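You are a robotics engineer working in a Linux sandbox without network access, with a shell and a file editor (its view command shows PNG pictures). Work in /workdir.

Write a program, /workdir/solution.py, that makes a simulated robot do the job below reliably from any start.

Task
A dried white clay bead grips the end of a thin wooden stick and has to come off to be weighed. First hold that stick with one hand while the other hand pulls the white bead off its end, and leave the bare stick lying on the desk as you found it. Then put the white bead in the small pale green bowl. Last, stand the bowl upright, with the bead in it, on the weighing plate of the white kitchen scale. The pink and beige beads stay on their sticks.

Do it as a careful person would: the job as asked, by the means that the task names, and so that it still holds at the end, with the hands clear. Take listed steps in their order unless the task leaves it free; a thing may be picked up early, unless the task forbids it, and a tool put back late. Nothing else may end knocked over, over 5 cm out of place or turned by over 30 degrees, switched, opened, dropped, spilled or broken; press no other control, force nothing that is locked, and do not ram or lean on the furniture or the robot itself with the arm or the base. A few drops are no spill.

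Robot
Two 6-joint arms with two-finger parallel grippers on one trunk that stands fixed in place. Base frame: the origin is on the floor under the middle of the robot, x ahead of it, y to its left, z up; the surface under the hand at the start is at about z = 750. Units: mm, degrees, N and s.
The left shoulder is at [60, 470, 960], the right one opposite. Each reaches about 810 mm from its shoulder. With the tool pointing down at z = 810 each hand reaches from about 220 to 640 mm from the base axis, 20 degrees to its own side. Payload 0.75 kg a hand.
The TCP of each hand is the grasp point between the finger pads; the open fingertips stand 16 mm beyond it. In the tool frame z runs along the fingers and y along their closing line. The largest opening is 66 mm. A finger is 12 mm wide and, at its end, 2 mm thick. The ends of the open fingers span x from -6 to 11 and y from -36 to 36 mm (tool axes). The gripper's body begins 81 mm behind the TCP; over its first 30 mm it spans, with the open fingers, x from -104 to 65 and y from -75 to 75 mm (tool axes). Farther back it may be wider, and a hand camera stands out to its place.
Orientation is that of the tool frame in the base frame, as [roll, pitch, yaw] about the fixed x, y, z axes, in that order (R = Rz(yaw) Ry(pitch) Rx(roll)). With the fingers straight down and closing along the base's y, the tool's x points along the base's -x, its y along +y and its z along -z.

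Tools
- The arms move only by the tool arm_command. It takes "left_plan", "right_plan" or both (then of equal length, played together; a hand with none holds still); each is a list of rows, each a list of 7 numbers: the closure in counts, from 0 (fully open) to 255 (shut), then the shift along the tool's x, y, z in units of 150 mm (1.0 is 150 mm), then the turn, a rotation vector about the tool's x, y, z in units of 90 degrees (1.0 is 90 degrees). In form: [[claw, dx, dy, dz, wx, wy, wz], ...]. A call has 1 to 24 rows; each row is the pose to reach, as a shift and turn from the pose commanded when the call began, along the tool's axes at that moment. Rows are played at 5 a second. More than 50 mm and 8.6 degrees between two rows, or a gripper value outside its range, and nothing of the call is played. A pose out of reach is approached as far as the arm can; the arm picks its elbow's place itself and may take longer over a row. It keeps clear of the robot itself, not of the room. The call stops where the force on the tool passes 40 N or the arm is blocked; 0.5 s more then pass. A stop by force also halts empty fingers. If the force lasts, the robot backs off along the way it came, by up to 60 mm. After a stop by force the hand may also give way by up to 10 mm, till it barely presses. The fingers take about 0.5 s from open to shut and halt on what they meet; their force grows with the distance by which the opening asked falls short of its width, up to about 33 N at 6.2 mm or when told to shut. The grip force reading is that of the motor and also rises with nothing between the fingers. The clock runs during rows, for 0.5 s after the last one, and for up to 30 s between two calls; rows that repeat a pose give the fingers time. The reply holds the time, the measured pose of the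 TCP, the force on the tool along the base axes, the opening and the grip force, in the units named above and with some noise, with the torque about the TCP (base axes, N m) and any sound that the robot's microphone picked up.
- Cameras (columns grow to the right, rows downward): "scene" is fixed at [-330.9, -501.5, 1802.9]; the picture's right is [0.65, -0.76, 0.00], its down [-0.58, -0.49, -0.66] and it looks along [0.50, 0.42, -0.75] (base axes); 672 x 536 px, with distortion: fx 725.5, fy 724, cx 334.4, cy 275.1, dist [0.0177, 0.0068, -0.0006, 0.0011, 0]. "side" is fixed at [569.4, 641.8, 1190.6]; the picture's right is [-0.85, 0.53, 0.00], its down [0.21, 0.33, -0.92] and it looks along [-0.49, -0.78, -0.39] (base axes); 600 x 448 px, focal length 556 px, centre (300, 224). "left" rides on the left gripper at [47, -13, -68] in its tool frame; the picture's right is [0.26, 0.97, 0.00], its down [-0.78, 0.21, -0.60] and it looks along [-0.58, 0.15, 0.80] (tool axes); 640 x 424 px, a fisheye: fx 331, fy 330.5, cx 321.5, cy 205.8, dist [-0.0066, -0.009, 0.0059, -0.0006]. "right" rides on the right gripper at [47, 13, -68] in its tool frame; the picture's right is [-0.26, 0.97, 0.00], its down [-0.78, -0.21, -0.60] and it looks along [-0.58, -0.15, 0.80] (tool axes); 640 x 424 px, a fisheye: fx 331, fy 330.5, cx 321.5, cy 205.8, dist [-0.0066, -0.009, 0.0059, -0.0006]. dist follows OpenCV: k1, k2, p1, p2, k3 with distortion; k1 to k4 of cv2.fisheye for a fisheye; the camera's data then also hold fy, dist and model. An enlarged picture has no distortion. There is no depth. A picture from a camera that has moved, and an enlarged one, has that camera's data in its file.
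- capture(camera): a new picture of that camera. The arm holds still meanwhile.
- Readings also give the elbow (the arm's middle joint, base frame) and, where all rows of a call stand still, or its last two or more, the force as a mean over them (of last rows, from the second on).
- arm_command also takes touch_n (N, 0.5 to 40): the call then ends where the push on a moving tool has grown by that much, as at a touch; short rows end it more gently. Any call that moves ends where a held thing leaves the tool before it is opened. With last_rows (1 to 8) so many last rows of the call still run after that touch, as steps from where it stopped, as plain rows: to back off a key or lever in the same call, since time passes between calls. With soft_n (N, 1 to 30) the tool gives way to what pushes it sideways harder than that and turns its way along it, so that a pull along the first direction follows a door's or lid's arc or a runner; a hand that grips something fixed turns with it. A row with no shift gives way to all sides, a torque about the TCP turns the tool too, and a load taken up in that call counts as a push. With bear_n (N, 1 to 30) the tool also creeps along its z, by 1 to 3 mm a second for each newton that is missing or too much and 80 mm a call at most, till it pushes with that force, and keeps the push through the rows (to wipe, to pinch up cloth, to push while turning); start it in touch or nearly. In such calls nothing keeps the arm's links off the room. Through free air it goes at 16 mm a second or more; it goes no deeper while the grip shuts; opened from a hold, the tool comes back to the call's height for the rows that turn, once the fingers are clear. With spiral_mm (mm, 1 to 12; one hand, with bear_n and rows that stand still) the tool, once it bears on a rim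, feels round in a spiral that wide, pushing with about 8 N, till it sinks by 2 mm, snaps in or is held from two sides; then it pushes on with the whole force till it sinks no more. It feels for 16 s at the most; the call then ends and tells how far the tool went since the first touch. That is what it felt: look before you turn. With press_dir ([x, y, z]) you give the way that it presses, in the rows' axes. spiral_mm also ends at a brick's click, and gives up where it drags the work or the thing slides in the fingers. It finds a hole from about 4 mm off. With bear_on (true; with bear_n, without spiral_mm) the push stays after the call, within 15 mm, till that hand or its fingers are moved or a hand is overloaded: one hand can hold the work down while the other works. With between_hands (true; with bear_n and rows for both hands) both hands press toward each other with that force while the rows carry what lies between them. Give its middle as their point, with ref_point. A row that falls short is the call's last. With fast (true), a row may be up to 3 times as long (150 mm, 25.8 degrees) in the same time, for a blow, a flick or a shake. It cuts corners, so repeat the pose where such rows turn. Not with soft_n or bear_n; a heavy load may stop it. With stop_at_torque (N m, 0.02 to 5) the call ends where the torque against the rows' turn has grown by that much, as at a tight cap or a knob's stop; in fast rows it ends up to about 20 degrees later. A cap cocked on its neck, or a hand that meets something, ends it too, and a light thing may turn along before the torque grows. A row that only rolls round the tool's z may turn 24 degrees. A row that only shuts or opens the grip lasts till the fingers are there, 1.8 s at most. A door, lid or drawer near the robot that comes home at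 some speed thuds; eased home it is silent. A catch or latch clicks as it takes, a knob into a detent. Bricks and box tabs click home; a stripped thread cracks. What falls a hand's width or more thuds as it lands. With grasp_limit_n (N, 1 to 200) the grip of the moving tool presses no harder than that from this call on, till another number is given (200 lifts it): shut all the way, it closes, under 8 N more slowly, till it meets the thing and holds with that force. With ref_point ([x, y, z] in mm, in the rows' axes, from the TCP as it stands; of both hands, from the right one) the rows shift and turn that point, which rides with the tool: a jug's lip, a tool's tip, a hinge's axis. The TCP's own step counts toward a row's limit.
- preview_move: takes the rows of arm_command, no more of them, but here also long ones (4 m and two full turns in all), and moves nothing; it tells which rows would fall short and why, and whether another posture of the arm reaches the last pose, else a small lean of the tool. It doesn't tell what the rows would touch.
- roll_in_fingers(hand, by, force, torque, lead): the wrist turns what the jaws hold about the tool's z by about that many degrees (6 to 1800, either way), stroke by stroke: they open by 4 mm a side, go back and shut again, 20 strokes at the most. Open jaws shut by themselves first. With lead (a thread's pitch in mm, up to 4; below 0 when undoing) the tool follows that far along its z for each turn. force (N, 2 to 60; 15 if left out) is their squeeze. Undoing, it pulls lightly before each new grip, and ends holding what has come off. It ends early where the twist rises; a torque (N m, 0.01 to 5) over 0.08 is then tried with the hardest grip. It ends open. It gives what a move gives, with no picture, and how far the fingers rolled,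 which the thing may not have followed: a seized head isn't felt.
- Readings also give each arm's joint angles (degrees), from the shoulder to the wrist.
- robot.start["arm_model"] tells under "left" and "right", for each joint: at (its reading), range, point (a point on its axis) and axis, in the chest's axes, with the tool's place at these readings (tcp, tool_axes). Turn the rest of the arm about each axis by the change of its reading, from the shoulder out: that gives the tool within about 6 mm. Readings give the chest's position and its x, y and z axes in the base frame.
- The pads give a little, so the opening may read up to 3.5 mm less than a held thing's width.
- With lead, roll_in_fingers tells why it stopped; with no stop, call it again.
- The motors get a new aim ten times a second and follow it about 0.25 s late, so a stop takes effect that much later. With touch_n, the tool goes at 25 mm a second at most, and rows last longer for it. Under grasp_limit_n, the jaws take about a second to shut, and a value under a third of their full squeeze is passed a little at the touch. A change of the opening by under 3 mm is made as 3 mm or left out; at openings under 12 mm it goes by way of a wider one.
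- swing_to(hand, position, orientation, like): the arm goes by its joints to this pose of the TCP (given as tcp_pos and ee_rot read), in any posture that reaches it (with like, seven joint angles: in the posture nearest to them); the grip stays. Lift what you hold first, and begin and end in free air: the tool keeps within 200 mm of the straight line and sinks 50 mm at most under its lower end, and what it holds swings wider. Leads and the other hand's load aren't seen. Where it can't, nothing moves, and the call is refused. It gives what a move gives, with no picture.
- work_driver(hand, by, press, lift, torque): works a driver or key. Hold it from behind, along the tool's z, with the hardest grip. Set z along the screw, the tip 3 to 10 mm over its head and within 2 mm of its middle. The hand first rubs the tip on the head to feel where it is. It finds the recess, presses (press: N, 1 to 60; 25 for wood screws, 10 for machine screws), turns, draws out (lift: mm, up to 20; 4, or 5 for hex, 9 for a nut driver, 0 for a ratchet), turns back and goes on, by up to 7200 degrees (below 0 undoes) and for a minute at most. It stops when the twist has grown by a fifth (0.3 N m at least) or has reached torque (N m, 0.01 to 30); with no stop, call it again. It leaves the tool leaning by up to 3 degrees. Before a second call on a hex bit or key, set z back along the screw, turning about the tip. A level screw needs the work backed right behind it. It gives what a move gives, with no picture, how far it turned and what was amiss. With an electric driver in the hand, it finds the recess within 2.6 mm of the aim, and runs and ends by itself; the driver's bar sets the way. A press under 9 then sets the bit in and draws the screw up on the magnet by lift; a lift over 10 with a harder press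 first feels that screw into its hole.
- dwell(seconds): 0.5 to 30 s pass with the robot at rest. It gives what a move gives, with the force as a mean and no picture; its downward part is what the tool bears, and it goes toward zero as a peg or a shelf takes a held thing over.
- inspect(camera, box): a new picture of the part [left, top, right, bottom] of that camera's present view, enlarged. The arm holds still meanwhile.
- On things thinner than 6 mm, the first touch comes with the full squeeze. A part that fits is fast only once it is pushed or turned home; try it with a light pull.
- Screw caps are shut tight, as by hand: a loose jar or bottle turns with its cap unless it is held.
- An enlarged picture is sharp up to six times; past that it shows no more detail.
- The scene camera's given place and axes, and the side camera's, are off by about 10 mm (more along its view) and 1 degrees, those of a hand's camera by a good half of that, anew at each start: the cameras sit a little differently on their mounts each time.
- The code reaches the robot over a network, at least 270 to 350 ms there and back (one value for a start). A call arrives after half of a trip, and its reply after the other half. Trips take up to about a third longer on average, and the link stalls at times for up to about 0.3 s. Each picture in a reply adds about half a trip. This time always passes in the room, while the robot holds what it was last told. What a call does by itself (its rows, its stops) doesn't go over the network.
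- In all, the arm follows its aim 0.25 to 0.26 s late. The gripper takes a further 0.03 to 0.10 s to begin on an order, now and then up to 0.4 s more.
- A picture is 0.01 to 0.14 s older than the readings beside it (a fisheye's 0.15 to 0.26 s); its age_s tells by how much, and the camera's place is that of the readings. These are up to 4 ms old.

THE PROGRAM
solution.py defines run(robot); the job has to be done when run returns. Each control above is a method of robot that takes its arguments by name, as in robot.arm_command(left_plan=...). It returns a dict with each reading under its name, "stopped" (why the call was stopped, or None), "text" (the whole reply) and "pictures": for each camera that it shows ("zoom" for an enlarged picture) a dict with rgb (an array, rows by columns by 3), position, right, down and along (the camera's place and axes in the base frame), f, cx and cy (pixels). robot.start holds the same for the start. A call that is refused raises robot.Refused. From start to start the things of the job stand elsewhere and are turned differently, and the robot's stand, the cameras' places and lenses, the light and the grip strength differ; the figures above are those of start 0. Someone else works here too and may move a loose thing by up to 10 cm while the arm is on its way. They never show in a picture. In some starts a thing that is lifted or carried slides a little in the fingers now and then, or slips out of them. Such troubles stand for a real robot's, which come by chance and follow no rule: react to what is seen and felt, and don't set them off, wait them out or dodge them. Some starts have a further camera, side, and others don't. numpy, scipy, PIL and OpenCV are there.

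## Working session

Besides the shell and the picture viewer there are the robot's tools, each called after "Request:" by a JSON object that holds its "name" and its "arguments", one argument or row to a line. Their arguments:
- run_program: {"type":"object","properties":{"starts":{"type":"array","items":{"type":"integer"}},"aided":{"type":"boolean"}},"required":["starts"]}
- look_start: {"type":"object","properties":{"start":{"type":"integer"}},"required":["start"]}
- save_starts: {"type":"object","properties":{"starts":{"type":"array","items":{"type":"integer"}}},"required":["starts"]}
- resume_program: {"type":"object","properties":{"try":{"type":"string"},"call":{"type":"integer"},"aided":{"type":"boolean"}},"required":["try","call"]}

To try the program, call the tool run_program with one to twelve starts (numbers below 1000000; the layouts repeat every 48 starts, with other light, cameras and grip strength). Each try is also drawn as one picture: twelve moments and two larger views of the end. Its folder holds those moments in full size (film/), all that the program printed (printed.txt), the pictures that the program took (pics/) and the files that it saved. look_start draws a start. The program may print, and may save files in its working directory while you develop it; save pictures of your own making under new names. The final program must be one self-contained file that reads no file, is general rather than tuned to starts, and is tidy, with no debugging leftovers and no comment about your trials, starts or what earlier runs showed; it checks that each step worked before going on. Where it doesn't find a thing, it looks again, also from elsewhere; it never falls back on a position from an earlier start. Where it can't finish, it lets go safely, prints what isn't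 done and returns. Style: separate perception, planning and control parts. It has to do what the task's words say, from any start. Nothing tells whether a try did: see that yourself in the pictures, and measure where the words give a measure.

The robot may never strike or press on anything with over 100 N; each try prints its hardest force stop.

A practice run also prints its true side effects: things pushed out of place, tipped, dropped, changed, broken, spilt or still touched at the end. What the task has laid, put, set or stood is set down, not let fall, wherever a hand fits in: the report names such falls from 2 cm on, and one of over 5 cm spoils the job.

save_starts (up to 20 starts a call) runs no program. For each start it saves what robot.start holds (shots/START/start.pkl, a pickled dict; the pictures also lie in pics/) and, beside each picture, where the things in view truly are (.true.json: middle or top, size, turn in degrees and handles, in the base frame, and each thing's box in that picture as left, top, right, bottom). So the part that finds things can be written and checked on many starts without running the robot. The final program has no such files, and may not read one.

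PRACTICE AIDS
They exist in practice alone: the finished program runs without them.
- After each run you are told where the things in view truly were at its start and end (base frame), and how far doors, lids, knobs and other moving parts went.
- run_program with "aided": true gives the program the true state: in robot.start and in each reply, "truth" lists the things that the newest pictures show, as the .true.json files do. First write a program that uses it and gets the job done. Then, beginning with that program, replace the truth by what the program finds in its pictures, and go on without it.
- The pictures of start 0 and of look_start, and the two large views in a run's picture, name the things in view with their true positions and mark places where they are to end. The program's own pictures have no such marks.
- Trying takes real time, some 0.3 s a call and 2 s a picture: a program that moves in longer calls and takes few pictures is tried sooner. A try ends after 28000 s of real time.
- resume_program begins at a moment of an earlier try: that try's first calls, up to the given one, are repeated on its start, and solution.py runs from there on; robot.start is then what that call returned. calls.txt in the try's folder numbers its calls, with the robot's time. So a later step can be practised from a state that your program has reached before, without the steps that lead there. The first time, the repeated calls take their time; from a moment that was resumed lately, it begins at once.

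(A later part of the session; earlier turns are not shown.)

```bash
cd /workdir; ls; cat mk.sh; wc -l src/*.py; ls runs | tail -20
```

```text
dev
mk.sh
mont.py
pics
runs
shots
solution.py
src
src_v1
start0
summ.py
#!/bin/bash
# mk.sh [debug]
cd /workdir
if [ "$1" = debug ]; then cat src/*.py dev/debug.py $2 > solution.py; else cat src/*.py > solution.py; fi
python3 -c "import solution" && wc -l solution.py; date
   85 src/a_head.py
  508 src/b_see.py
  214 src/c_plan.py
  166 src/d_control.py
  127 src/e_scout.py
  359 src/f_job.py
 1459 total
021_start109
021_start110
021_start111
022_start14420
022_start19222
022_start24024
022_start28826
022_start33629
022_start38431
022_start43233
022_start48035
022_start4816
022_start52837
022_start57646
022_start9618
028_start248
028_start267
028_start296
028_start52837
029_start296
```

```bash
cd /workdir; cat src/a_head.py src/b_see.py
```

```text
"""Pull the white bead off its stick, put it in the bowl, stand the bowl on the scale.

The file has four parts: perception (pictures to places), planning (places to poses),
control (poses to arm commands) and the job itself. Units: mm, degrees, N; base frame.
"""
from collections import namedtuple

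import cv2
import numpy as np
from scipy.optimize import least_squares
from scipy.spatial.transform import Rotation

# The things of the job.
DESK_Z = 750.0
BEAD_RADIUS, BEAD_HALF_LENGTH = 10.5, 11.5
STICK_RADIUS, STICK_LENGTH = 2.0, 79.0
BOWL_RADIUS, BOWL_HEIGHT, BOWL_FLOOR = 41.5, 33.0, 7.0
BOWL_WALL, BOWL_FLARE = 3.0, 18.0
SCALE_LENGTH, SCALE_WIDTH, SCALE_HEIGHT, SCALE_CORNER = 160.0, 120.0, 18.0, 16.0
PLATE_OFFSET = 18.0

# The robot.
FULL_OPENING = 66.0
TIP_X, TIP_Z = 3.3, 16.0
PLATFORM_FRONT, PLATFORM_TOP = 178.0, 835.0
WORK_AREA = ((170.0, 600.0), (-480.0, 480.0))
DESK_MIDDLE = ((320.0, 600.0), (-480.0, 480.0))

UP = np.array([0.0, 0.0, 1.0])
Pose = namedtuple("Pose", "p R")
Sighting = namedtuple("Sighting", "p heading score normal", defaults=[UP])


class Setback(Exception):
    """A step did not work out; it may be tried again."""


def expect(condition, complaint):
    if not condition:
        raise Setback(complaint)


def unit(v):
    return v / np.linalg.norm(v, axis=-1, keepdims=True)


def level(angle):
    """The horizontal unit vector(s) at this azimuth."""
    a = np.radians(angle)
    return np.stack([np.cos(a), np.sin(a), np.zeros_like(a)], -1)


def azimuth(v):
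    return float(np.degrees(np.arctan2(v[1], v[0])))


def wrap(angle):
    return (angle + 180.0) % 360.0 - 180.0


def turn(vector):
    return Rotation.from_rotvec(vector, degrees=True).as_matrix()


def turn_vector(R):
    return Rotation.from_matrix(R).as_rotvec(degrees=True)


def turn_between(a, b):
    return Rotation.align_vectors([b], [a])[0].as_matrix()


def angle_between(a, b):
    return float(np.degrees(np.arccos(np.clip(unit(a) @ unit(b), -1, 1))))


def span(a, b):
    """Horizontal distance."""
    return float(np.hypot(a[0] - b[0], a[1] - b[1]))


def at_height(p, z):
    return np.array([p[0], p[1], z], float)


# ======================================================================================
# Perception
# ======================================================================================

# A colour is (lightness, blueness, greenness), made from the logarithms of the channels.
TO_COLOUR = np.float32([[1 / 3, -0.5, -1], [1 / 3, -0.5, 1], [1 / 3, 1, 0]])
TO_CHANNELS = np.linalg.inv(TO_COLOUR)
# The materials' colours less the desk's, and how common they are on it.
COLOURS = {"desk": (0, 0, 0), "white": (0, 0.125, 0.03), "glaze": (0, 0.18, 0.12),
           "mat": (0, 0.23, 0.08)}
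SHARES = {"desk": 1.0, "white": 0.2, "mat": 0.5}
DISPLAY_COLOUR = (0, 0.11, 0.105)
# How far a burnt-out pixel bears out these statements; it fully agrees with the others.
BLANK_CREDIT = {"desk": 0.7, "glaze": 0.5, "display": 0.3, "wood": 0.0, "not white": 0.8,
                "not glaze": 0.9}
# The colours that the desk itself may have in a camera.
TINTS = np.array([(0, blue, green) for blue in np.arange(-0.46, 0.25, 0.02)
                  for green in np.arange(-0.26, 0.23, 0.02)])


class Camera:
    """The geometry of one picture."""

    def __init__(self, picture):
        self.position = np.array(picture["position"], float)
        axes = np.array([picture["right"], picture["down"], picture["along"]], float).T
        self.axes = Rotation.from_matrix(axes).as_matrix()
        self.focal = np.array([picture["f"], picture.get("fy", picture["f"])], float)
        self.centre = np.array([picture["cx"], picture["cy"]], float)
        self.fisheye = picture.get("model") == "fisheye"
        self.dist = np.zeros(5)
        given = np.array(picture.get("dist", []), float)[:5]
        self.dist[:len(given)] = given

    def project(self, points):
        x, y, z = np.moveaxis((points - self.position) @ self.axes, -1, 0)
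        k = self.dist
        if self.fisheye:
            r = np.hypot(x, y) + 1e-9
            angle = np.minimum(np.arctan2(r, z), 1.5)
            gain = angle * np.polyval([k[3], k[2], k[1], k[0], 1.0], angle ** 2) / r
            x, y = x * gain, y * gain
        else:
            x, y = np.clip([x, y] / np.maximum(z, 1e-3), -1.2, 1.2)
            r2 = x * x + y * y
            gain = np.polyval([k[4], k[1], k[0], 1.0], r2)
            x, y = (x * gain + 2 * k[2] * x * y + k[3] * (r2 + 2 * x * x),
                    y * gain + 2 * k[3] * x * y + k[2] * (r2 + 2 * y * y))
        return np.stack([x, y], -1) * self.focal + self.centre

    def along_ray(self, point, z):
        """The point at this height that the picture shows in the same place."""
        return self.position + (point - self.position) * (
            (z - self.position[2]) / (point[2] - self.position[2]))


def sample(image, pixels):
    """The image's values at these pixels; zero outside it."""
    grid = pixels.astype(np.float32).reshape(len(pixels), -1, 2)
    return cv2.remap(image, grid, None, cv2.INTER_LINEAR).reshape(pixels.shape[:-1])


def log_channels(picture):
    return np.log(cv2.GaussianBlur(picture["rgb"].astype(np.float32), (0, 0), 0.8) + 4)


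def ramp(value, low, high):
    return np.clip((value - low) / (high - low), 0, 1)


def clipping(log):
    """How surely these channel values have reached the top of the camera's range."""
    return ramp(log, *np.log(np.float32([249, 255])))


def deviation(log, clipped, colour):
    """Lightness, blueness and greenness beyond this colour's.

    A clipped channel may be brighter than it reads, and is taken to be as bright as suits.
    """
    rest = log - np.float32(colour) @ TO_CHANNELS
    top = np.maximum(np.maximum(rest[..., :1], rest[..., 1:2]), rest[..., 2:])
    return (rest + clipped * (top - rest)) @ TO_COLOUR


def likeness(log, clipped, colour):
    _, blue, green = np.moveaxis(deviation(log, clipped, colour), -1, 0)
    return np.exp(-(blue ** 2 + (1.5 * green) ** 2) / 0.004)


def ground_samples(camera, log, area):
    """The brighter ones among the pixels that show this part of the desk's plane."""
    columns, rows = camera.project(ground_grid(area, DESK_Z, 5.0)).reshape(-1, 2).astype(int).T
    seen = (columns > 0) & (columns < log.shape[1]) & (rows > 0) & (rows < log.shape[0])
    values = log[rows[seen], columns[seen]] if seen.sum() > 200 else log[::4, ::4].reshape(-1, 3)
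    light = values.mean(1)
    return values[light > np.percentile(light, 90) - 0.55]


def tint_merits(values):
    """For each of the TINTS: how well the materials explain these pixels if the desk has it."""
    some = values[::len(values) // 300 + 1]
    explained = sum(share * likeness(some, clipping(some), TINTS[:, None] + COLOURS[name])
                    for name, share in SHARES.items())
    return np.log(explained + 0.02).mean(1) * len(values)


def desk_colour(values, tint):
    """The middle one of the colours near this tint."""
    for _ in range(3):
        off = deviation(values, clipping(values), tint)
        gap = np.hypot(off[:, 1], off[:, 2])
        tint = tint + np.median(off[gap <= max(0.05, gap.min())], 0)
    return np.float32(tint)


def local_mean(image, mask):
    """At each pixel, the mean of the marked pixels in a wide neighbourhood."""
    small = cv2.resize(np.dstack([image * mask[..., None], mask]), None, fx=0.125, fy=0.125,
                       interpolation=cv2.INTER_AREA)
    sums = cv2.resize(cv2.GaussianBlur(small, (0, 0), 4), mask.shape[::-1])
    return sums[..., :-1] / (sums[..., -1:] + 0.05)


class View(Camera):
    """A picture, with each pixel's likeness (0 to 1) to the materials of the job.

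    `clear` marks the pixels that nothing known hides, `lit` the bright ones among them.
    `blank` marks the burnt-out pixels, which may be of any material, and `sheen` also
    those that are nearly so.
    """

    def __init__(self, picture, tint, shift=np.zeros(3)):
        super().__init__(picture)
        self.position = self.position + shift
        log = log_channels(picture)
        clipped = clipping(log)
        self.blank = clipped.min(2)
        self.sheen = 1 - np.sqrt(ramp(256 - np.exp(log.min(2)), 0, 30))

        desk = desk_colour(ground_samples(self, log, WORK_AREA), tint)
        off = deviation(log, clipped, desk)
        bare = (off[..., 0] > -0.7) & (np.hypot(off[..., 1], off[..., 2]) < 0.06)
        log = log - (desk + local_mean(off, bare)) @ TO_CHANNELS
        colour = log @ TO_COLOUR
        light, blue, green = np.moveaxis(colour - local_mean(colour, bare), -1, 0)

        votes = {name: likeness(log, clipped, colour) for name, colour in COLOURS.items()}
        total = sum(votes.values()) + 0.01
        self.maps = {name: (1 - self.blank) * vote / total for name, vote in votes.items()}
        self.maps["display"] = (1 - self.blank) * likeness(log, clipped, DISPLAY_COLOUR)
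        self.maps["wood"] = ramp(-blue, 0.06, 0.22)
        self.paleness = light - 3.5 * green
        self.lit = ramp(light, -0.9, -0.7)
        self.clear = np.ones_like(self.lit)

    def whiteness(self):
        """A map that falls at a white thing's edge, whichever side of it is burnt out."""
        shaded = cv2.morphologyEx(self.maps["white"], cv2.MORPH_OPEN, np.ones((3, 3)))
        return np.minimum(self.maps["white"] + self.sheen, 1) + 0.7 * shaded

    def hide(self, points):
        """Leave out the part of the picture that a thing with these corners covers."""
        hull = cv2.convexHull(self.project(points).round().astype(np.int32))
        for mask in (self.lit, self.clear):
            cv2.fillConvexPoly(mask, hull, 0.0)

    def evidence(self, name, points):
        """At each point: whether the material (or "not" it) shows, and whether one can tell."""
        shows, seen = self.maps[name.split()[-1]] * self.lit, self.lit
        if name.startswith("not "):
            shows, seen = self.clear - shows - self.blank * self.lit, self.clear
        shows = shows + BLANK_CREDIT.get(name, 1.0) * self.blank * self.lit
        pixels = self.project(points)
        return sample(shows, pixels), sample(seen, pixels)


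def ground_grid(area, z, step):
    x, y = np.meshgrid(*(np.arange(low, high, step) for low, high in area), indexing="ij")
    return np.stack([x, y, np.full_like(x, z)], -1)


def around(point, radius):
    return tuple((c - radius, c + radius) for c in point[:2])


def box_distance(u, v, length, width, corner):
    """Signed distance from a rectangle with rounded corners."""
    a, b = np.abs(u) - length / 2 + corner, np.abs(v) - width / 2 + corner
    return np.hypot(np.maximum(a, 0), np.maximum(b, 0)) + np.minimum(np.maximum(a, b), 0) - corner


def scale_distance(u, v):
    return box_distance(u + PLATE_OFFSET, v, SCALE_LENGTH, SCALE_WIDTH, SCALE_CORNER)


def ring(inner, outer):
    return lambda u, v: (np.hypot(u, v) >= inner) & (np.hypot(u, v) <= outer)


def strip(start, end, inner, outer):
    return lambda u, v: (u >= start) & (u <= end) & (np.abs(v) >= inner) & (np.abs(v) <= outer)


# What a thing looks like from above: which material shows in which region (u along the
# thing's heading, v across) and how much that counts; then the height at which it is
# seen, the grid step, the pattern's radius and the headings to try.
Pattern = namedtuple("Pattern", "parts height step size headings")
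BEAD_IN_AIR = Pattern([("white", ring(0, 8), 1), ("not white", ring(16, 22), 1),
                       ("not white", ring(17, 28), 1), ("not mat", ring(16, 22), 0.5),
                       ("wood", strip(12, 18, 0, 2), 0.3)], BEAD_RADIUS, 1.5, 29, [75, 90, 105])
BEAD_ON_DESK = Pattern([("white", ring(0, 8), 1), ("not white", ring(16, 22), 1),
                        ("desk", ring(16, 40), 0.7)], BEAD_RADIUS, 1.5, 41, [0])
BEAD_ON_STICK = Pattern([("white", ring(0, 8), 1), ("not white", ring(16, 22), 1),
                         ("wood", strip(20, 65, 0, 1.6), 0.8), ("desk", strip(0, 65, 16, 22), 0.7),
                         ("not wood", strip(20, 65, 7, 12), 1)],
                        BEAD_RADIUS - 1, 1.5, 69, range(0, 360, 4))
BARE_STICK = Pattern([("wood", strip(-36, 36, 0, 1.6), 1), ("desk", strip(-36, 36, 7, 13), 1),
                      ("not wood", lambda u, v: strip(45, 55, 0, 2)(np.abs(u), v), 1)],
                     STICK_RADIUS, 1.5, 56, range(0, 180, 3))
BOWL = Pattern([("glaze", ring(0, 36), 1), ("not glaze", ring(48, 60), 1),
                ("not mat", ring(48, 60), 0.7)], BOWL_HEIGHT, 3.0, 61, [0])
SCALE = Pattern([("white", lambda u, v: (scale_distance(u, v) < -6) & (u > -60), 1),
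                 ("white", lambda u, v: (np.abs(scale_distance(u, v) + 9) < 5) & (u > -60), 1),
                 ("not white", lambda u, v: np.abs(scale_distance(u, v) - 13) < 7, 1),
                 ("desk", lambda u, v: np.abs(scale_distance(u, v) - 13) < 7, 0.6),
                 ("display", lambda u, v: strip(-90, -70, 0, 30)(u, v - 4), 0.7)],
                SCALE_HEIGHT, 4.0, 135, range(0, 360, 6))


def search(view, pattern, area, z):
    """The place and heading in the area, at this height, that fit the pattern best."""
    half = int(pattern.size / pattern.step) + 1
    margin = half * pattern.step
    grid = ground_grid([(low - margin, high + margin) for low, high in area], z, pattern.step)
    layers = [view.evidence(name, grid) for name, _, _ in pattern.parts]
    x, y = (np.indices((2 * half + 1,) * 2) - half) * pattern.step
    best = Sighting(grid[0, 0], 0.0, -1.0)
    for heading in pattern.headings:
        c, s, _ = level(heading)
        score = 1.0
        for layer, (_, region, weight) in zip(layers, pattern.parts):
            mask = region(c * x + s * y, c * y - s * x).astype(np.float32)
            shows, seen = (cv2.matchTemplate(m, mask / mask.sum(), cv2.TM_CCORR) for m in layer)
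            score = score * (1 - weight + weight * shows / np.maximum(0.4, 0.85 * seen + 0.15))
        i, j = np.unravel_index(score.argmax(), score.shape)
        if score[i, j] > best.score:
            best = Sighting(grid[i + half, j + half], float(heading), float(score[i, j]))
    return best


def trace_edges(inside, valid, pixels, normals, reach):
    """Along each outward normal: how far off the map falls most steeply, and if clearly."""
    width = 3
    steps = np.arange(-reach - width, reach + width + 1.0)
    lines = pixels[:, None] + steps[:, None] * normals[:, None]
    kernel = np.float32([[1] * width + [0] + [-1] * width]) / width
    fall = cv2.filter2D(sample(inside, lines), -1, kernel)
    fall *= cv2.erode(sample(valid, lines), np.ones((1, 2 * width + 1))) > 0.5
    fall, steps = fall[:, width:-width], steps[width:-width]
    peak = (fall * (1 - 0.3 * np.abs(steps) / reach)).argmax(1)
    weight = np.maximum(fall, 0) ** 2 * (np.abs(steps - steps[peak][:, None]) <= 2) + 1e-9
    return weight @ steps / weight.sum(1), fall[np.arange(len(peak)), peak] > 0.4


def fit_outline(camera, inside, valid, outline, guess, spread, reaches):
    """Adjust a model till its outline lies on the edges of a map.

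    outline(parameters) gives points of the outline, points a little further along it and
    points a little outside it. Returns the parameters and the part of the outline that
    was confirmed.
    """
    guess = np.array(guess, float)
    parameters, confirmed = guess, 0.0
    for reach in reaches:
        pixels, ahead, outside = (camera.project(p) for p in outline(parameters))
        normals = unit(ahead - pixels)[:, ::-1] * [1, -1]
        normals *= np.sign(((outside - pixels) * normals).sum(1))[:, None]
        offsets, clear = trace_edges(inside, valid, pixels, normals, reach)
        if clear.sum() < 6:
            return parameters, 0.0
        edges = pixels + offsets[:, None] * normals

        def misses(x):
            return ((camera.project(outline(x)[0]) - edges) * normals).sum(1)[clear]

        def residuals(x):
            miss = misses(x)
            return np.r_[miss / np.hypot(1, miss / tolerance) ** 0.8, (x - guess) / spread]

        tolerance = max(1.0, reach / 5)
        parameters = least_squares(residuals, parameters).x
        confirmed = float((np.abs(misses(parameters)) < 2).sum() / len(clear))
    return parameters, confirmed


def circle(centre, normal, radius, count=72):
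    a = unit(np.cross(normal, [0.6, 0.8, 0.0] if abs(normal[2]) > 0.5 else UP))
    c, s, _ = level(np.linspace(0, 360, count, endpoint=False)).T
    out = np.outer(c, a) + np.outer(s, np.cross(normal, a))
    points = centre + radius * out
    return points, points + 0.01 * radius * np.cross(normal, out), points + 0.05 * radius * out


def pixels_across(view, point, size):
    return max(4, int(size * view.focal[0] / np.linalg.norm(point - view.position)))


def measure_bead(view, guess, axis=None):
    """The bead's centre from its outline; its apparent size gives the distance."""
    if axis is None:
        shape = np.eye(3) * (2 * BEAD_RADIUS + BEAD_HALF_LENGTH) / 3
    else:
        shape = np.eye(3) * BEAD_RADIUS + np.outer(axis, axis) * (BEAD_HALF_LENGTH - BEAD_RADIUS)

    def outline(centre):
        eye = np.linalg.solve(shape, view.position - centre)
        far = eye @ eye
        return [centre + p @ shape for p in circle(eye / far, unit(eye), np.sqrt(1 - 1 / far))]

    reach = pixels_across(view, guess, 5)
    centre, confirmed = fit_outline(view, view.whiteness(), view.lit, outline, guess, 15.0,
                                    [reach, reach, 4, 3])
    return Sighting(centre, 0.0, confirmed)


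def stick_axis(heading, with_bead):
    """The direction of a stick on the desk, from its blunt end to its point."""
    return unit(level(heading) - UP * with_bead * (BEAD_RADIUS - STICK_RADIUS) / STICK_LENGTH)


def measure_stick(view, sighting, with_bead):
    """Centre the sighted line on the wood."""
    reach = np.arange(18, 66, 2.0) if with_bead else np.arange(-32, 33, 2.0)
    across = np.arange(-6, 6.1, 0.25)
    side = level(sighting.heading + 90)
    line = sighting.p + np.outer(reach, stick_axis(sighting.heading, with_bead))
    wood, seen = view.evidence("wood", line[:, None] + across[:, None] * side)
    offsets = wood ** 2 @ across / ((wood ** 2).sum(1) + 1e-6)
    near = np.abs(across - offsets[:, None]) < 3
    good = (wood.max(1) > 0.5) & ((near * (1 - seen)).max(1) < 0.5)
    if good.sum() < 6:
        return sighting._replace(score=0.0)
    slope, shift = np.polyfit(reach[good], offsets[good], 1)
    return Sighting(sighting.p + shift * side, sighting.heading + np.degrees(np.arctan(slope)),
                    sighting.score)


def measure_bowl(view, guess):
    """The centre and the normal of the bowl's rim."""
    def outline(x):
        return circle(x[:3], unit(np.array([x[3], x[4], 1.0])), BOWL_RADIUS, 90)

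    reach = pixels_across(view, guess, 10)
    glaze = (view.maps["glaze"] + 0.6 * view.maps["mat"] + 0.4 * view.maps["white"]) * view.lit
    glaze = np.maximum(glaze, view.sheen)
    x, confirmed = fit_outline(view, glaze, view.clear, outline, np.r_[guess, 0, 0],
                               np.array([15, 15, 10, 0.04, 0.04]), [reach, reach // 2 + 2, 5, 3])
    return Sighting(x[:3], 0.0, confirmed, unit(np.array([x[3], x[4], 1.0])))


def measure_scale(view, sighting):
    """The middle of the weighing plate, from the scale's outline."""
    out = level(np.linspace(0, 360, 120, endpoint=False))
    radii = np.arange(40, 110, 0.1)
    gaps = box_distance(out[:, :1] * radii, out[:, 1:2] * radii,
                        SCALE_LENGTH, SCALE_WIDTH, SCALE_CORNER)
    rim = out * radii[np.abs(gaps).argmin(1)][:, None] - [PLATE_OFFSET, 0, 0]

    def outline(x):
        R = turn([x[4], x[5], 0]) @ turn(x[3] * UP)
        along = np.roll(rim, -1, 0) - np.roll(rim, 1, 0)
        return [x[:3] + p @ R.T for p in (rim, rim + 0.1 * along, rim + out)]

    reach = pixels_across(view, sighting.p, 12)
    x, confirmed = fit_outline(view, view.whiteness(), view.lit, outline,
                               np.r_[sighting.p, sighting.heading, 0, 0],
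                               np.array([15, 15, 8, 6, 2.5, 2.5]), [reach, reach // 2 + 2, 5, 3])
    return Sighting(x[:3], x[3], confirmed)


def refine_bead(view, rough):
    """The bead cannot be under the desk: a patch that seems to lie far under it is a glint."""
    bead = measure_bead(view, rough.p)
    centre = view.along_ray(bead.p, max(bead.p[2], DESK_Z + BEAD_RADIUS))
    size = np.linalg.norm(centre - view.position) / np.linalg.norm(bead.p - view.position)
    return bead._replace(p=centre, score=bead.score * (size > 0.82))


def refine_threaded_stick(view, rough):
    bead = measure_bead(view, rough.p, stick_axis(rough.heading, True))
    return measure_stick(view, bead._replace(heading=rough.heading), True)


# A thing is seen where its pattern scores `fit` and its measured outline scores `outline`;
# it is not looked for farther ahead than `back`.
Thing = namedtuple("Thing", "name pattern fit outline refine back", defaults=[np.inf])
THREADED_STICK = Thing("stick with the white bead", BEAD_ON_STICK, 0.4, 0.4,
                       refine_threaded_stick)
STICK = Thing("bare stick", BARE_STICK, 0.45, 0.45,
              lambda view, rough: measure_stick(view, rough, False))
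WHITE_BEAD = Thing("white bead", BEAD_IN_AIR, 0.45, 0.3, refine_bead)
GREEN_BOWL = Thing("bowl", BOWL, 0.3, 0.25, lambda view, rough: measure_bowl(view, rough.p))
WHITE_SCALE = Thing("scale", SCALE, 0.35, 0.35, measure_scale)


def sight(view, thing, point, radius):
    """The thing's measured place near this point and at about its height, or None."""
    rough = search(view, thing.pattern, around(point, radius), point[2])
    if rough.score < thing.fit or rough.p[0] > thing.back:
        return None
    fine = thing.refine(view, rough)
    leeway = 15 + 0.13 * np.linalg.norm(rough.p - view.position)
    return fine if fine.score >= thing.outline and abs(fine.p[2] - rough.p[2]) < leeway else None


def loose_bead(stick):
    """The bead on the free part of the desk, which ends a little behind the stick's place."""
    return WHITE_BEAD._replace(pattern=BEAD_ON_DESK, fit=0.5, outline=0.62, back=stick[0] + 130)


def bead_in_bowl(view, bowl):
    """Whether a pale disc of the bead's size stands out in the bowl, most of the way round."""
    middle = bowl.p - (BOWL_HEIGHT - BOWL_FLOOR - BEAD_RADIUS) * bowl.normal
    centres = ground_grid(around(middle, 24), middle[2], 1.5).reshape(-1, 1, 3)
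    centres = centres[np.linalg.norm(centres[:, 0] - middle, axis=1) < 24]
    outward = circle(np.zeros(3), unit(view.position - middle), 1.0, 24)[0]
    (inner, outer), seen = ([sample(image, view.project(centres + radius * outward))
                             for radius in (BEAD_RADIUS - 2, BEAD_RADIUS + 1.5)]
                            for image in (view.paleness, view.clear))
    return np.percentile((inner - outer) * np.minimum(*seen), 30, axis=1).max() > 0.22


def known_scale(scale):
    """Once its heading is known, the scale is recognised even where its display is not seen."""
    return WHITE_SCALE._replace(
        pattern=SCALE._replace(parts=SCALE.parts[:-1], headings=[scale.heading]))


def off_scale(scale, points):
    """How far these points are outside the scale's outline, seen from above."""
    u, v, _ = np.moveaxis((points - scale.p) @ turn(scale.heading * UP), -1, 0)
    return scale_distance(u, v)


def vacated(view, scale):
    """What part of the place where the scale was sighted now shows the desk."""
    grid = ground_grid(around(scale.p, 120), scale.p[2], 4.0)
    return float((view.evidence("desk", grid[off_scale(scale, grid) < -4])[0] > 0.75).mean())


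def bare_desk(view, point, radius):
    """What part of the disc round this point of the desk is seen to be bare."""
    disc = ground_grid(around(point, radius), DESK_Z, 3.0).reshape(-1, 3)
    shows, _ = view.evidence("desk", disc[np.hypot(*(disc - point)[:, :2].T) < radius])
    return float((shows > 0.5).mean())


def finger_hulls(opening):
    """For each finger, points in the tool frame that enclose its front part."""
    tip = np.array([[x, y, TIP_Z + 1] for x in (-3, 10) for y in (-1, 4)])
    root = np.array([[x, y, -45] for x in (-25, 23) for y in (-1, 32)])
    points = np.vstack(np.linspace(tip, root, 8)) + [0, opening / 2, 0]
    return [points * [1, side, 1] for side in (-1, 1)]


def ball_hull(centre, radius):
    return np.vstack([circle(centre, normal, radius, 16)[0] for normal in np.eye(3)])


def bowl_hull(rim):
    return np.vstack([circle(rim - depth * UP, UP, radius, 24)[0]
                      for depth, radius in ((0, BOWL_RADIUS + 5), (BOWL_HEIGHT, BOWL_RADIUS - 8))])


def finger_outline(opening):
    """Points along both fingertips' silhouettes, in the tool frame, as for fit_outline."""
    corners = np.array([[12.4, 10.8, -4.0], [8.3, 2.3, TIP_Z], [8.3, 0.0, TIP_Z],
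                        [-1.4, 0.0, TIP_Z], [-8.4, 1.8, -4.0]])
    middle = np.array([3.0, 3.0, 0.0])
    points, ahead = [], []
    for a, b in ((0, 1), (2, 3), (3, 4)):
        for t in np.linspace(0.1, 0.9, 10):
            points.append(corners[a] + t * (corners[b] - corners[a]))
            ahead.append(points[-1] + 0.05 * (corners[b] - corners[a]))
    points = np.array(points)
    return [np.vstack([(p + [0, opening / 2, 0]) * [1, side, 1] for side in (-1, 1)])
            for p in (points, np.array(ahead), points + 0.8 * unit(points - middle))]


def locate_camera(picture, tool, opening):
    """How far a hand's camera sits from its stated place (tool axes), judged by the fingers."""
    camera = Camera(picture)
    grey = cv2.GaussianBlur(picture["rgb"].astype(np.float32).mean(2), (0, 0), 0.8)
    dark = np.clip(1.6 - 2.0 * grey / np.percentile(grey, 85), 0, 1).astype(np.float32)
    model = finger_outline(opening)

    def outline(shift):
        return [tool.p + (p - shift) @ tool.R.T for p in model]

    shifts = (np.indices((25,) * 3).reshape(3, -1, 1).transpose(1, 2, 0) - 12) * 1.5
    points, _, outside = outline(shifts)
    contrast = (sample(dark, camera.project(points - 2 * (outside - points)))
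                - sample(dark, camera.project(points + 2 * (outside - points)))).mean(1)
    return fit_outline(camera, dark, np.ones_like(dark), outline, shifts[contrast.argmax(), 0],
                       5.0, [8, 4, 3])[0]
```

```bash
cd /workdir; cat src/c_plan.py src/d_control.py
```

```text
# ======================================================================================
# Planning
# ======================================================================================

SHOULDERS = {"left": np.array([60.0, 470.0, 960.0]), "right": np.array([60.0, -470.0, 960.0])}
OTHER = {"left": "right", "right": "left"}
UPPER_ARM, FOREARM, HAND = 305.8, 300.0, 199.7
# Joints: waist, upper arm's dip, elbow's bend, forearm's roll, wrist's pitch, hand's spin.
JOINT_LOW = np.array([-110.0, -150.0, 34.0, -165.0, 15.0, -168.0])
JOINT_HIGH = np.array([110.0, -12.0, 150.0, 165.0, 120.0, 168.0])
# Outer corners of the gripper's body, its long end first, and its camera's place (tool frame).
BODY = np.array([[x, side * y, z] for x, y, z in (
    (-104, 25, -96), (-111, 25, -117), (-35, 75, -81), (35, 75, -81), (65, 30, -60))
    for side in (-1, 1)], float)
CAMERA_X, CAMERA_Z = 47.0, -68.0
# Where in the fingers each thing is held.
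FINGERTIPS = np.array([TIP_X, 0.0, TIP_Z])
BEAD_SEAT = np.array([TIP_X, 0.0, 3.5])
STICK_SEAT = np.array([TIP_X, 0.0, 10.0])
RIM_SEAT = np.array([TIP_X, 0.0, -1.0])
LEANS = range(0, 41, 5)
# Things are carried low, so that a slip does little harm; empty hands travel higher.
BEAD_CARRY_Z, CARRY_GAP, TRAVEL_Z = 811.0, 19.0, 835.0
# How far from its shoulder a hand takes the bowl, and how far it does so with ease.
BOWL_REACH, EASY_REACH = 650.0, 620.0


def forearm_axes(waist, dip):
    return turn(waist * UP) @ turn([0.0, 90.0 + dip, 0.0])


def pose_of(hand, joints):
    waist, dip, bend = joints[:3]
    forearm = forearm_axes(waist, dip + bend)
    R = forearm @ Rotation.from_euler("ZYZ", joints[3:], degrees=True).as_matrix()
    return Pose(SHOULDERS[hand] + UPPER_ARM * forearm_axes(waist, dip)[:, 2]
                + FOREARM * forearm[:, 2] + HAND * R[:, 2], R)


def joints_of(hand, pose):
    wrist = pose.p - HAND * pose.R[:, 2] - SHOULDERS[hand]
    bend = np.arccos(np.clip((wrist @ wrist - UPPER_ARM ** 2 - FOREARM ** 2)
                             / (2 * UPPER_ARM * FOREARM), -1, 1))
    dip = -np.arctan2(wrist[2], np.hypot(*wrist[:2])) \
        - np.arctan2(FOREARM * np.sin(bend), UPPER_ARM + FOREARM * np.cos(bend))
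    waist, dip, bend = azimuth(wrist), np.degrees(dip), np.degrees(bend)
    rest = Rotation.from_matrix(forearm_axes(waist, dip + bend).T @ pose.R)
    return np.r_[waist, dip, bend, rest.as_euler("ZYZ", degrees=True)]


def to_tool(pose, point):
    return (point - pose.p) @ pose.R


def to_base(pose, point):
    return pose.p + point @ pose.R.T


def pointing_down(camera_side):
    """Tool axes with the fingers straight down and the camera toward this azimuth."""
    return turn(camera_side * UP) @ np.diag([1.0, -1.0, -1.0])


def leaned(R, toward, angle):
    """The axes tipped so that the wrist goes toward this azimuth."""
    return turn(np.cross(UP, level(toward)) * angle) @ R


def placed(R, tool_point, point):
    """The pose with these axes that brings a point of the tool to a point of the room."""
    return Pose(point - R @ tool_point, R)


def shifted(pose, shift):
    return Pose(pose.p + shift, pose.R)


def backed(pose, distance):
    return shifted(pose, -distance * pose.R[:, 2])


def homeward(hand, point):
    return azimuth(SHOULDERS[hand] - point)


def strain(hand, pose):
    """Zero for an easy pose, more near a joint's end or the robot's platform, else infinite."""
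    joints = joints_of(hand, pose)
    slack = np.minimum(joints - JOINT_LOW, JOINT_HIGH - joints)
    body = to_base(pose, BODY)
    room = np.maximum(body[:, 0] - PLATFORM_FRONT, body[:, 2] - PLATFORM_TOP).min()
    if slack.min() < 0 or room < 6:
        return np.inf
    overhang = PLATFORM_FRONT - body[:4, 0].min()
    return np.maximum(12 - slack, 0).sum() + max(22 - room, 0) + max(overhang - 30, 0)


def easiest(hand, options, present):
    """Of (pose, drawback) pairs the pose with the least drawback, strain and wrist travel."""
    wrist = joints_of(hand, present)[3:]
    costs = [drawback + strain(hand, pose) + np.abs(joints_of(hand, pose)[3:] - wrist).sum() / 25
             for pose, drawback in options]
    expect(np.isfinite(min(costs)), "out of reach")
    return options[int(np.argmin(costs))][0]


def rest_pose(hand):
    point = np.array([310.0, 0.72 * SHOULDERS[hand][1], 930.0])
    return Pose(point, pointing_down(homeward(hand, point)))


def viewpoint(hand, R, point, depth, present, slant=0.25):
    """A pose with about these axes whose camera sees the point from this far beyond the TCP.

    With the usual slant the point shows above the fingertips, with more between them.
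    """
    seat = np.array([CAMERA_X - slant * (depth - CAMERA_Z), 0.0, depth])
    return easiest(hand, [(placed(leaned(turn(yaw * UP) @ R, homeward(hand, point), lean),
                                  seat, point), 2 * lean + 2 * abs(yaw))
                          for lean in LEANS for yaw in (0, -10, 10)], present)


def stick_grasp(hand, middle, heading, present):
    """Fingertips on the desk astride the stick's middle, the camera over its blunt end."""
    return easiest(hand, [(placed(leaned(pointing_down(heading + 180 + yaw),
                                         homeward(hand, middle), lean), FINGERTIPS, middle),
                           lean + 3 * abs(yaw))
                          for lean in range(0, 31, 3) for yaw in (0, -7, 7, -14, 14)], present)


def bead_grasp(hand, centre, present, neighbour=None):
    """The bead between the fingers, which close across the way to a neighbour if it has one."""
    home = homeward(hand, centre)
    options = []
    for yaw in range(-150, 151, 15):
        crowding = 0 if neighbour is None else 20 * abs(
            level(home + yaw + 90) @ unit(neighbour - centre))
        options += [(placed(leaned(pointing_down(home + yaw), home, lean), BEAD_SEAT, centre),
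                     lean + crowding) for lean in LEANS]
    return easiest(hand, options, present)


def waiting_pose(hand, present):
    """With the bead, out of the other hand's way."""
    return bead_grasp(hand, np.array([present.p[0], 0.45 * SHOULDERS[hand][1], BEAD_CARRY_Z]),
                      present)


def meeting_point(stick):
    """Where the bead is pulled off: over the place that the stick leaves free."""
    return np.clip(stick - [0, 35, 0], [340, -50, BEAD_CARRY_Z + 2], [450, 40, BEAD_CARRY_Z + 2])


def holding_pose(bead_in_hand, bead):
    """The left hand offers the bead to the right one, the stick sloping up toward it."""
    return placed(leaned(pointing_down(-90), 90, 30), bead_in_hand, bead)


def pulling_pose(bead):
    return placed(leaned(pointing_down(90), -90, 40), BEAD_SEAT, bead)


def rim_grasps(rim, normal):
    """Poses that pinch the bowl's wall, the fingers along its flare."""
    tilt = turn_between(UP, normal)
    return [placed(tilt @ leaned(pointing_down(side + flip), side, BOWL_FLARE), RIM_SEAT,
                   rim + (BOWL_RADIUS - BOWL_WALL / 2) * tilt @ level(side))
            for side in range(0, 360, 10) for flip in (-90, 90)]


def rim_grasp(hand, bowl, present):
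    return easiest(hand, [(pose, strain(hand, backed(pose, 45)))
                          for pose in rim_grasps(bowl.p, bowl.normal)], present)


def bowl_placing(hand, R, rim_in_hand, rim, present):
    """The pose, with these axes turned about the vertical, that brings the held rim there."""
    poses = [placed(turn(yaw * UP) @ R, rim_in_hand, rim) for yaw in range(-180, 180, 10)]
    return easiest(hand, [(pose, strain(hand, backed(pose, 45))) for pose in poses], present)


def stretch(hand, *points):
    return max(span(point, SHOULDERS[hand]) for point in points)


def handiest(*points):
    return min(SHOULDERS, key=lambda hand: stretch(hand, *points))


def relay_spots(bowl, obstacles):
    """Points of the desk where one hand can leave the bowl for the other, the nearest first."""
    spots = ground_grid(((255, 441), (-140, 141)), DESK_Z, 10.0).reshape(-1, 3)
    return sorted((spot for spot in spots
                   if max(stretch(hand, spot) for hand in SHOULDERS) < EASY_REACH
                   and all(span(spot, point) > BOWL_RADIUS + 28 for point in obstacles)),
                  key=lambda spot: span(spot, bowl))


def path(hand, start, goal, shares):
    """Poses on a straight line, turning the way that the joints can follow."""
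    first, last = joints_of(hand, start), joints_of(hand, goal)
    twist = turn_vector(goal.R @ start.R.T)
    direct = np.linalg.norm(twist) < 45 and np.abs(last - first).max() < 120
    return [Pose(start.p + t * (goal.p - start.p), turn(t * twist) @ start.R if direct
                 else pose_of(hand, first + t * (last - first)).R) for t in shares]


def path_length(hand, start, goal):
    """In mm, with a degree counted as five."""
    poses = path(hand, start, goal, np.linspace(0, 1, 7))
    return sum(max(np.linalg.norm(b.p - a.p), 5 * np.linalg.norm(turn_vector(b.R @ a.R.T)))
               for a, b in zip(poses, poses[1:]))


# ======================================================================================
# Control
# ======================================================================================

# How far friction leaves each joint behind its command.
JOINT_LAG = np.array([0.1, 0.9, 0.4, 0.15, 0.25, 0.15])
ROW_SHIFT, ROW_TURN, MOST_ROWS = 49.0, 8.4, 24
BRISK, CAREFUL, GENTLE = 35.0, 20.0, 8.0
# Shut fingers that stay this far apart hold something, or hold the bead.
THIN, THICK = 0.6, 12.0
# Limits of the grip force. Fingers that snap shut on the bowl's wall can toss the bead out.
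FIRM, MODERATE = 200.0, 14.0


class Arm:
    """One arm: its readings, the pose that it is meant to have and the one it was told."""

    def __init__(self, hand, start):
        self.hand = hand
        self.claw = 0.0
        self.read(start)
        self.forget_command()

    def read(self, reply):
        self.pose = Pose(np.array(reply[self.hand + "_tcp_pos"], float), Rotation.from_euler(
            "xyz", reply[self.hand + "_ee_rot"], degrees=True).as_matrix())
        self.opening = reply[self.hand + "_gripper_width"]

    def forget_command(self):
        self.aim = self.command = self.pose
        self.sense = np.zeros(6)

    def grips(self, least):
        """Whether the fingers were told to shut and something keeps them this far apart."""
        return self.claw == 255 and self.opening > least

    def commands_for(self, start, poses):
        """Commands that lead each joint by its lag, in the sense in which it is to turn."""
        before, commands = joints_of(self.hand, start), []
        for pose in poses:
            joints = joints_of(self.hand, pose)
            moves = np.abs(joints - before) > 0.04
            self.sense = np.where(moves, np.sign(joints - before), self.sense)
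            before = np.where(moves, joints, before)
            commands.append(pose_of(self.hand, joints + JOINT_LAG * self.sense))
        self.aim = poses[-1]
        return commands

    def absorb_error(self):
        """After a free move, count what is left of the error as an offset of the commands."""
        error = joints_of(self.hand, self.pose) - joints_of(self.hand, self.aim)
        self.command = pose_of(self.hand, joints_of(self.hand, self.command) + 0.7 * error)

    def rows_for(self, commands):
        R = self.command.R
        return [[float(x) for x in (self.claw, *to_tool(self.command, pose.p) / 150,
                                    *turn_vector(R.T @ pose.R) / 90)] for pose in commands]


class Motion:
    """Moves the arms and works the grippers."""

    def __init__(self, robot):
        self.robot = robot
        self.arms = {hand: Arm(hand, robot.start) for hand in SHOULDERS}

    def move(self, goals, step=BRISK, within=None, touching=False):
        """Take each hand to its goal; with `within`, correct till it is that near."""
        for _ in range(4):
            starts = {hand: self.arms[hand].aim if touching else self.arms[hand].pose
                      for hand in goals}
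            length = max(path_length(hand, starts[hand], goals[hand]) for hand in goals)
            count = int(1.2 * length / step) + 2
            shares = 1 - (1 - np.arange(1, count + 1) / count) ** 1.5
            self.play({hand: self.arms[hand].commands_for(
                starts[hand], path(hand, starts[hand], goal, shares))
                for hand, goal in goals.items()})
            for hand in () if touching else goals:
                self.arms[hand].absorb_error()
            if within is None or all(np.linalg.norm(self.arms[hand].pose.p - goal.p) < within
                                     for hand, goal in goals.items()):
                return

    def rise(self, hand, height, step=BRISK):
        """Go straight up to this height, if the hand is below it."""
        pose = self.arms[hand].pose
        if pose.p[2] < height - 8:
            self.move({hand: Pose(at_height(pose.p, height), pose.R)}, step)

    def touch_down(self, hand, pose, beyond=18.0):
        """Sink to the pose and on, till the hand is held up or the fingers are pried apart."""
        arm = self.arms[hand]
        opening = arm.opening
        for depth in np.arange(2.0, beyond, 3.0):
            self.move({hand: shifted(pose, -depth * UP)}, GENTLE, touching=True)
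            if arm.pose.p[2] - arm.aim.p[2] > 2.8 or arm.opening > opening + 1.0:
                arm.aim, arm.sense = arm.pose, np.zeros(6)
                self.play({hand: [shifted(arm.pose, -1.0 * UP)]})
                return
        raise Setback("nothing was felt under the hand")

    def grip(self, hand, opening, force=FIRM):
        arm, claw = self.arms[hand], 255 * (1 - opening / FULL_OPENING)
        if claw != arm.claw or opening and abs(arm.opening - opening) > 4:
            arm.claw = claw
            self.send({hand: [arm.command] * 3}, grasp_limit_n=force)

    def play(self, commands):
        """Send the commands, split into rows and calls of the sizes that are allowed."""
        fine = {hand: [] for hand in commands}
        before = [self.arms[hand].command for hand in commands]
        for poses in zip(*commands.values()):
            twists = [turn_vector(b.R @ a.R.T) for a, b in zip(before, poses)]
            count = 1 + int(max(*(np.linalg.norm(twists, axis=1) / ROW_TURN),
                                *(np.linalg.norm(b.p - a.p) / ROW_SHIFT
                                  for a, b in zip(before, poses))))
            for hand, a, b, twist in zip(commands, before, poses, twists):
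                fine[hand] += [Pose(a.p + t * (b.p - a.p), turn(t * twist) @ a.R)
                               for t in np.arange(1, count + 1) / count]
            before = poses
        for first in range(0, len(fine[hand]), MOST_ROWS):
            self.send({hand: poses[first:first + MOST_ROWS] for hand, poses in fine.items()})

    def send(self, commands, **options):
        plans = {hand + "_plan": self.arms[hand].rows_for(poses)
                 for hand, poses in commands.items()}
        try:
            reply = self.robot.arm_command(**plans, **options)
        except self.robot.Refused as refusal:
            raise Setback("a move was refused (%s)" % refusal)
        for hand, arm in self.arms.items():
            arm.read(reply)
            if hand in commands and reply["stopped"]:
                arm.forget_command()
            elif hand in commands:
                arm.command = commands[hand][-1]
        expect(not reply["stopped"], reply["stopped"])


class Cameras:
    """Takes pictures; those of the hands' cameras are placed by the fingers they show."""

    def __init__(self, robot, arms):
        self.robot, self.arms = robot, arms
        pictures = robot.start["pictures"]
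        self.fixed = [name for name in ("scene", "side") if name in pictures]
        self.merits = {name: 0.0 for name in (*self.fixed, *arms)}
        self.shifts = {hand: locate_camera(pictures[hand], arm.pose, arm.opening)
                       for hand, arm in arms.items()}

    def view(self, name):
        picture = self.robot.capture(camera=name)["pictures"][name]
        self.merits[name] += tint_merits(
            ground_samples(Camera(picture), log_channels(picture), DESK_MIDDLE))
        tint = TINTS[self.merits[name].argmax()]
        if name in self.fixed:
            return View(picture, tint)
        arm = self.arms[name]
        view = View(picture, tint, arm.pose.R @ self.shifts[name])
        for finger in finger_hulls(arm.opening):
            view.hide(to_base(arm.pose, finger))
        if arm.grips(THICK):
            view.hide(ball_hull(to_base(arm.pose, BEAD_SEAT), BEAD_RADIUS + 4))
        return view
```

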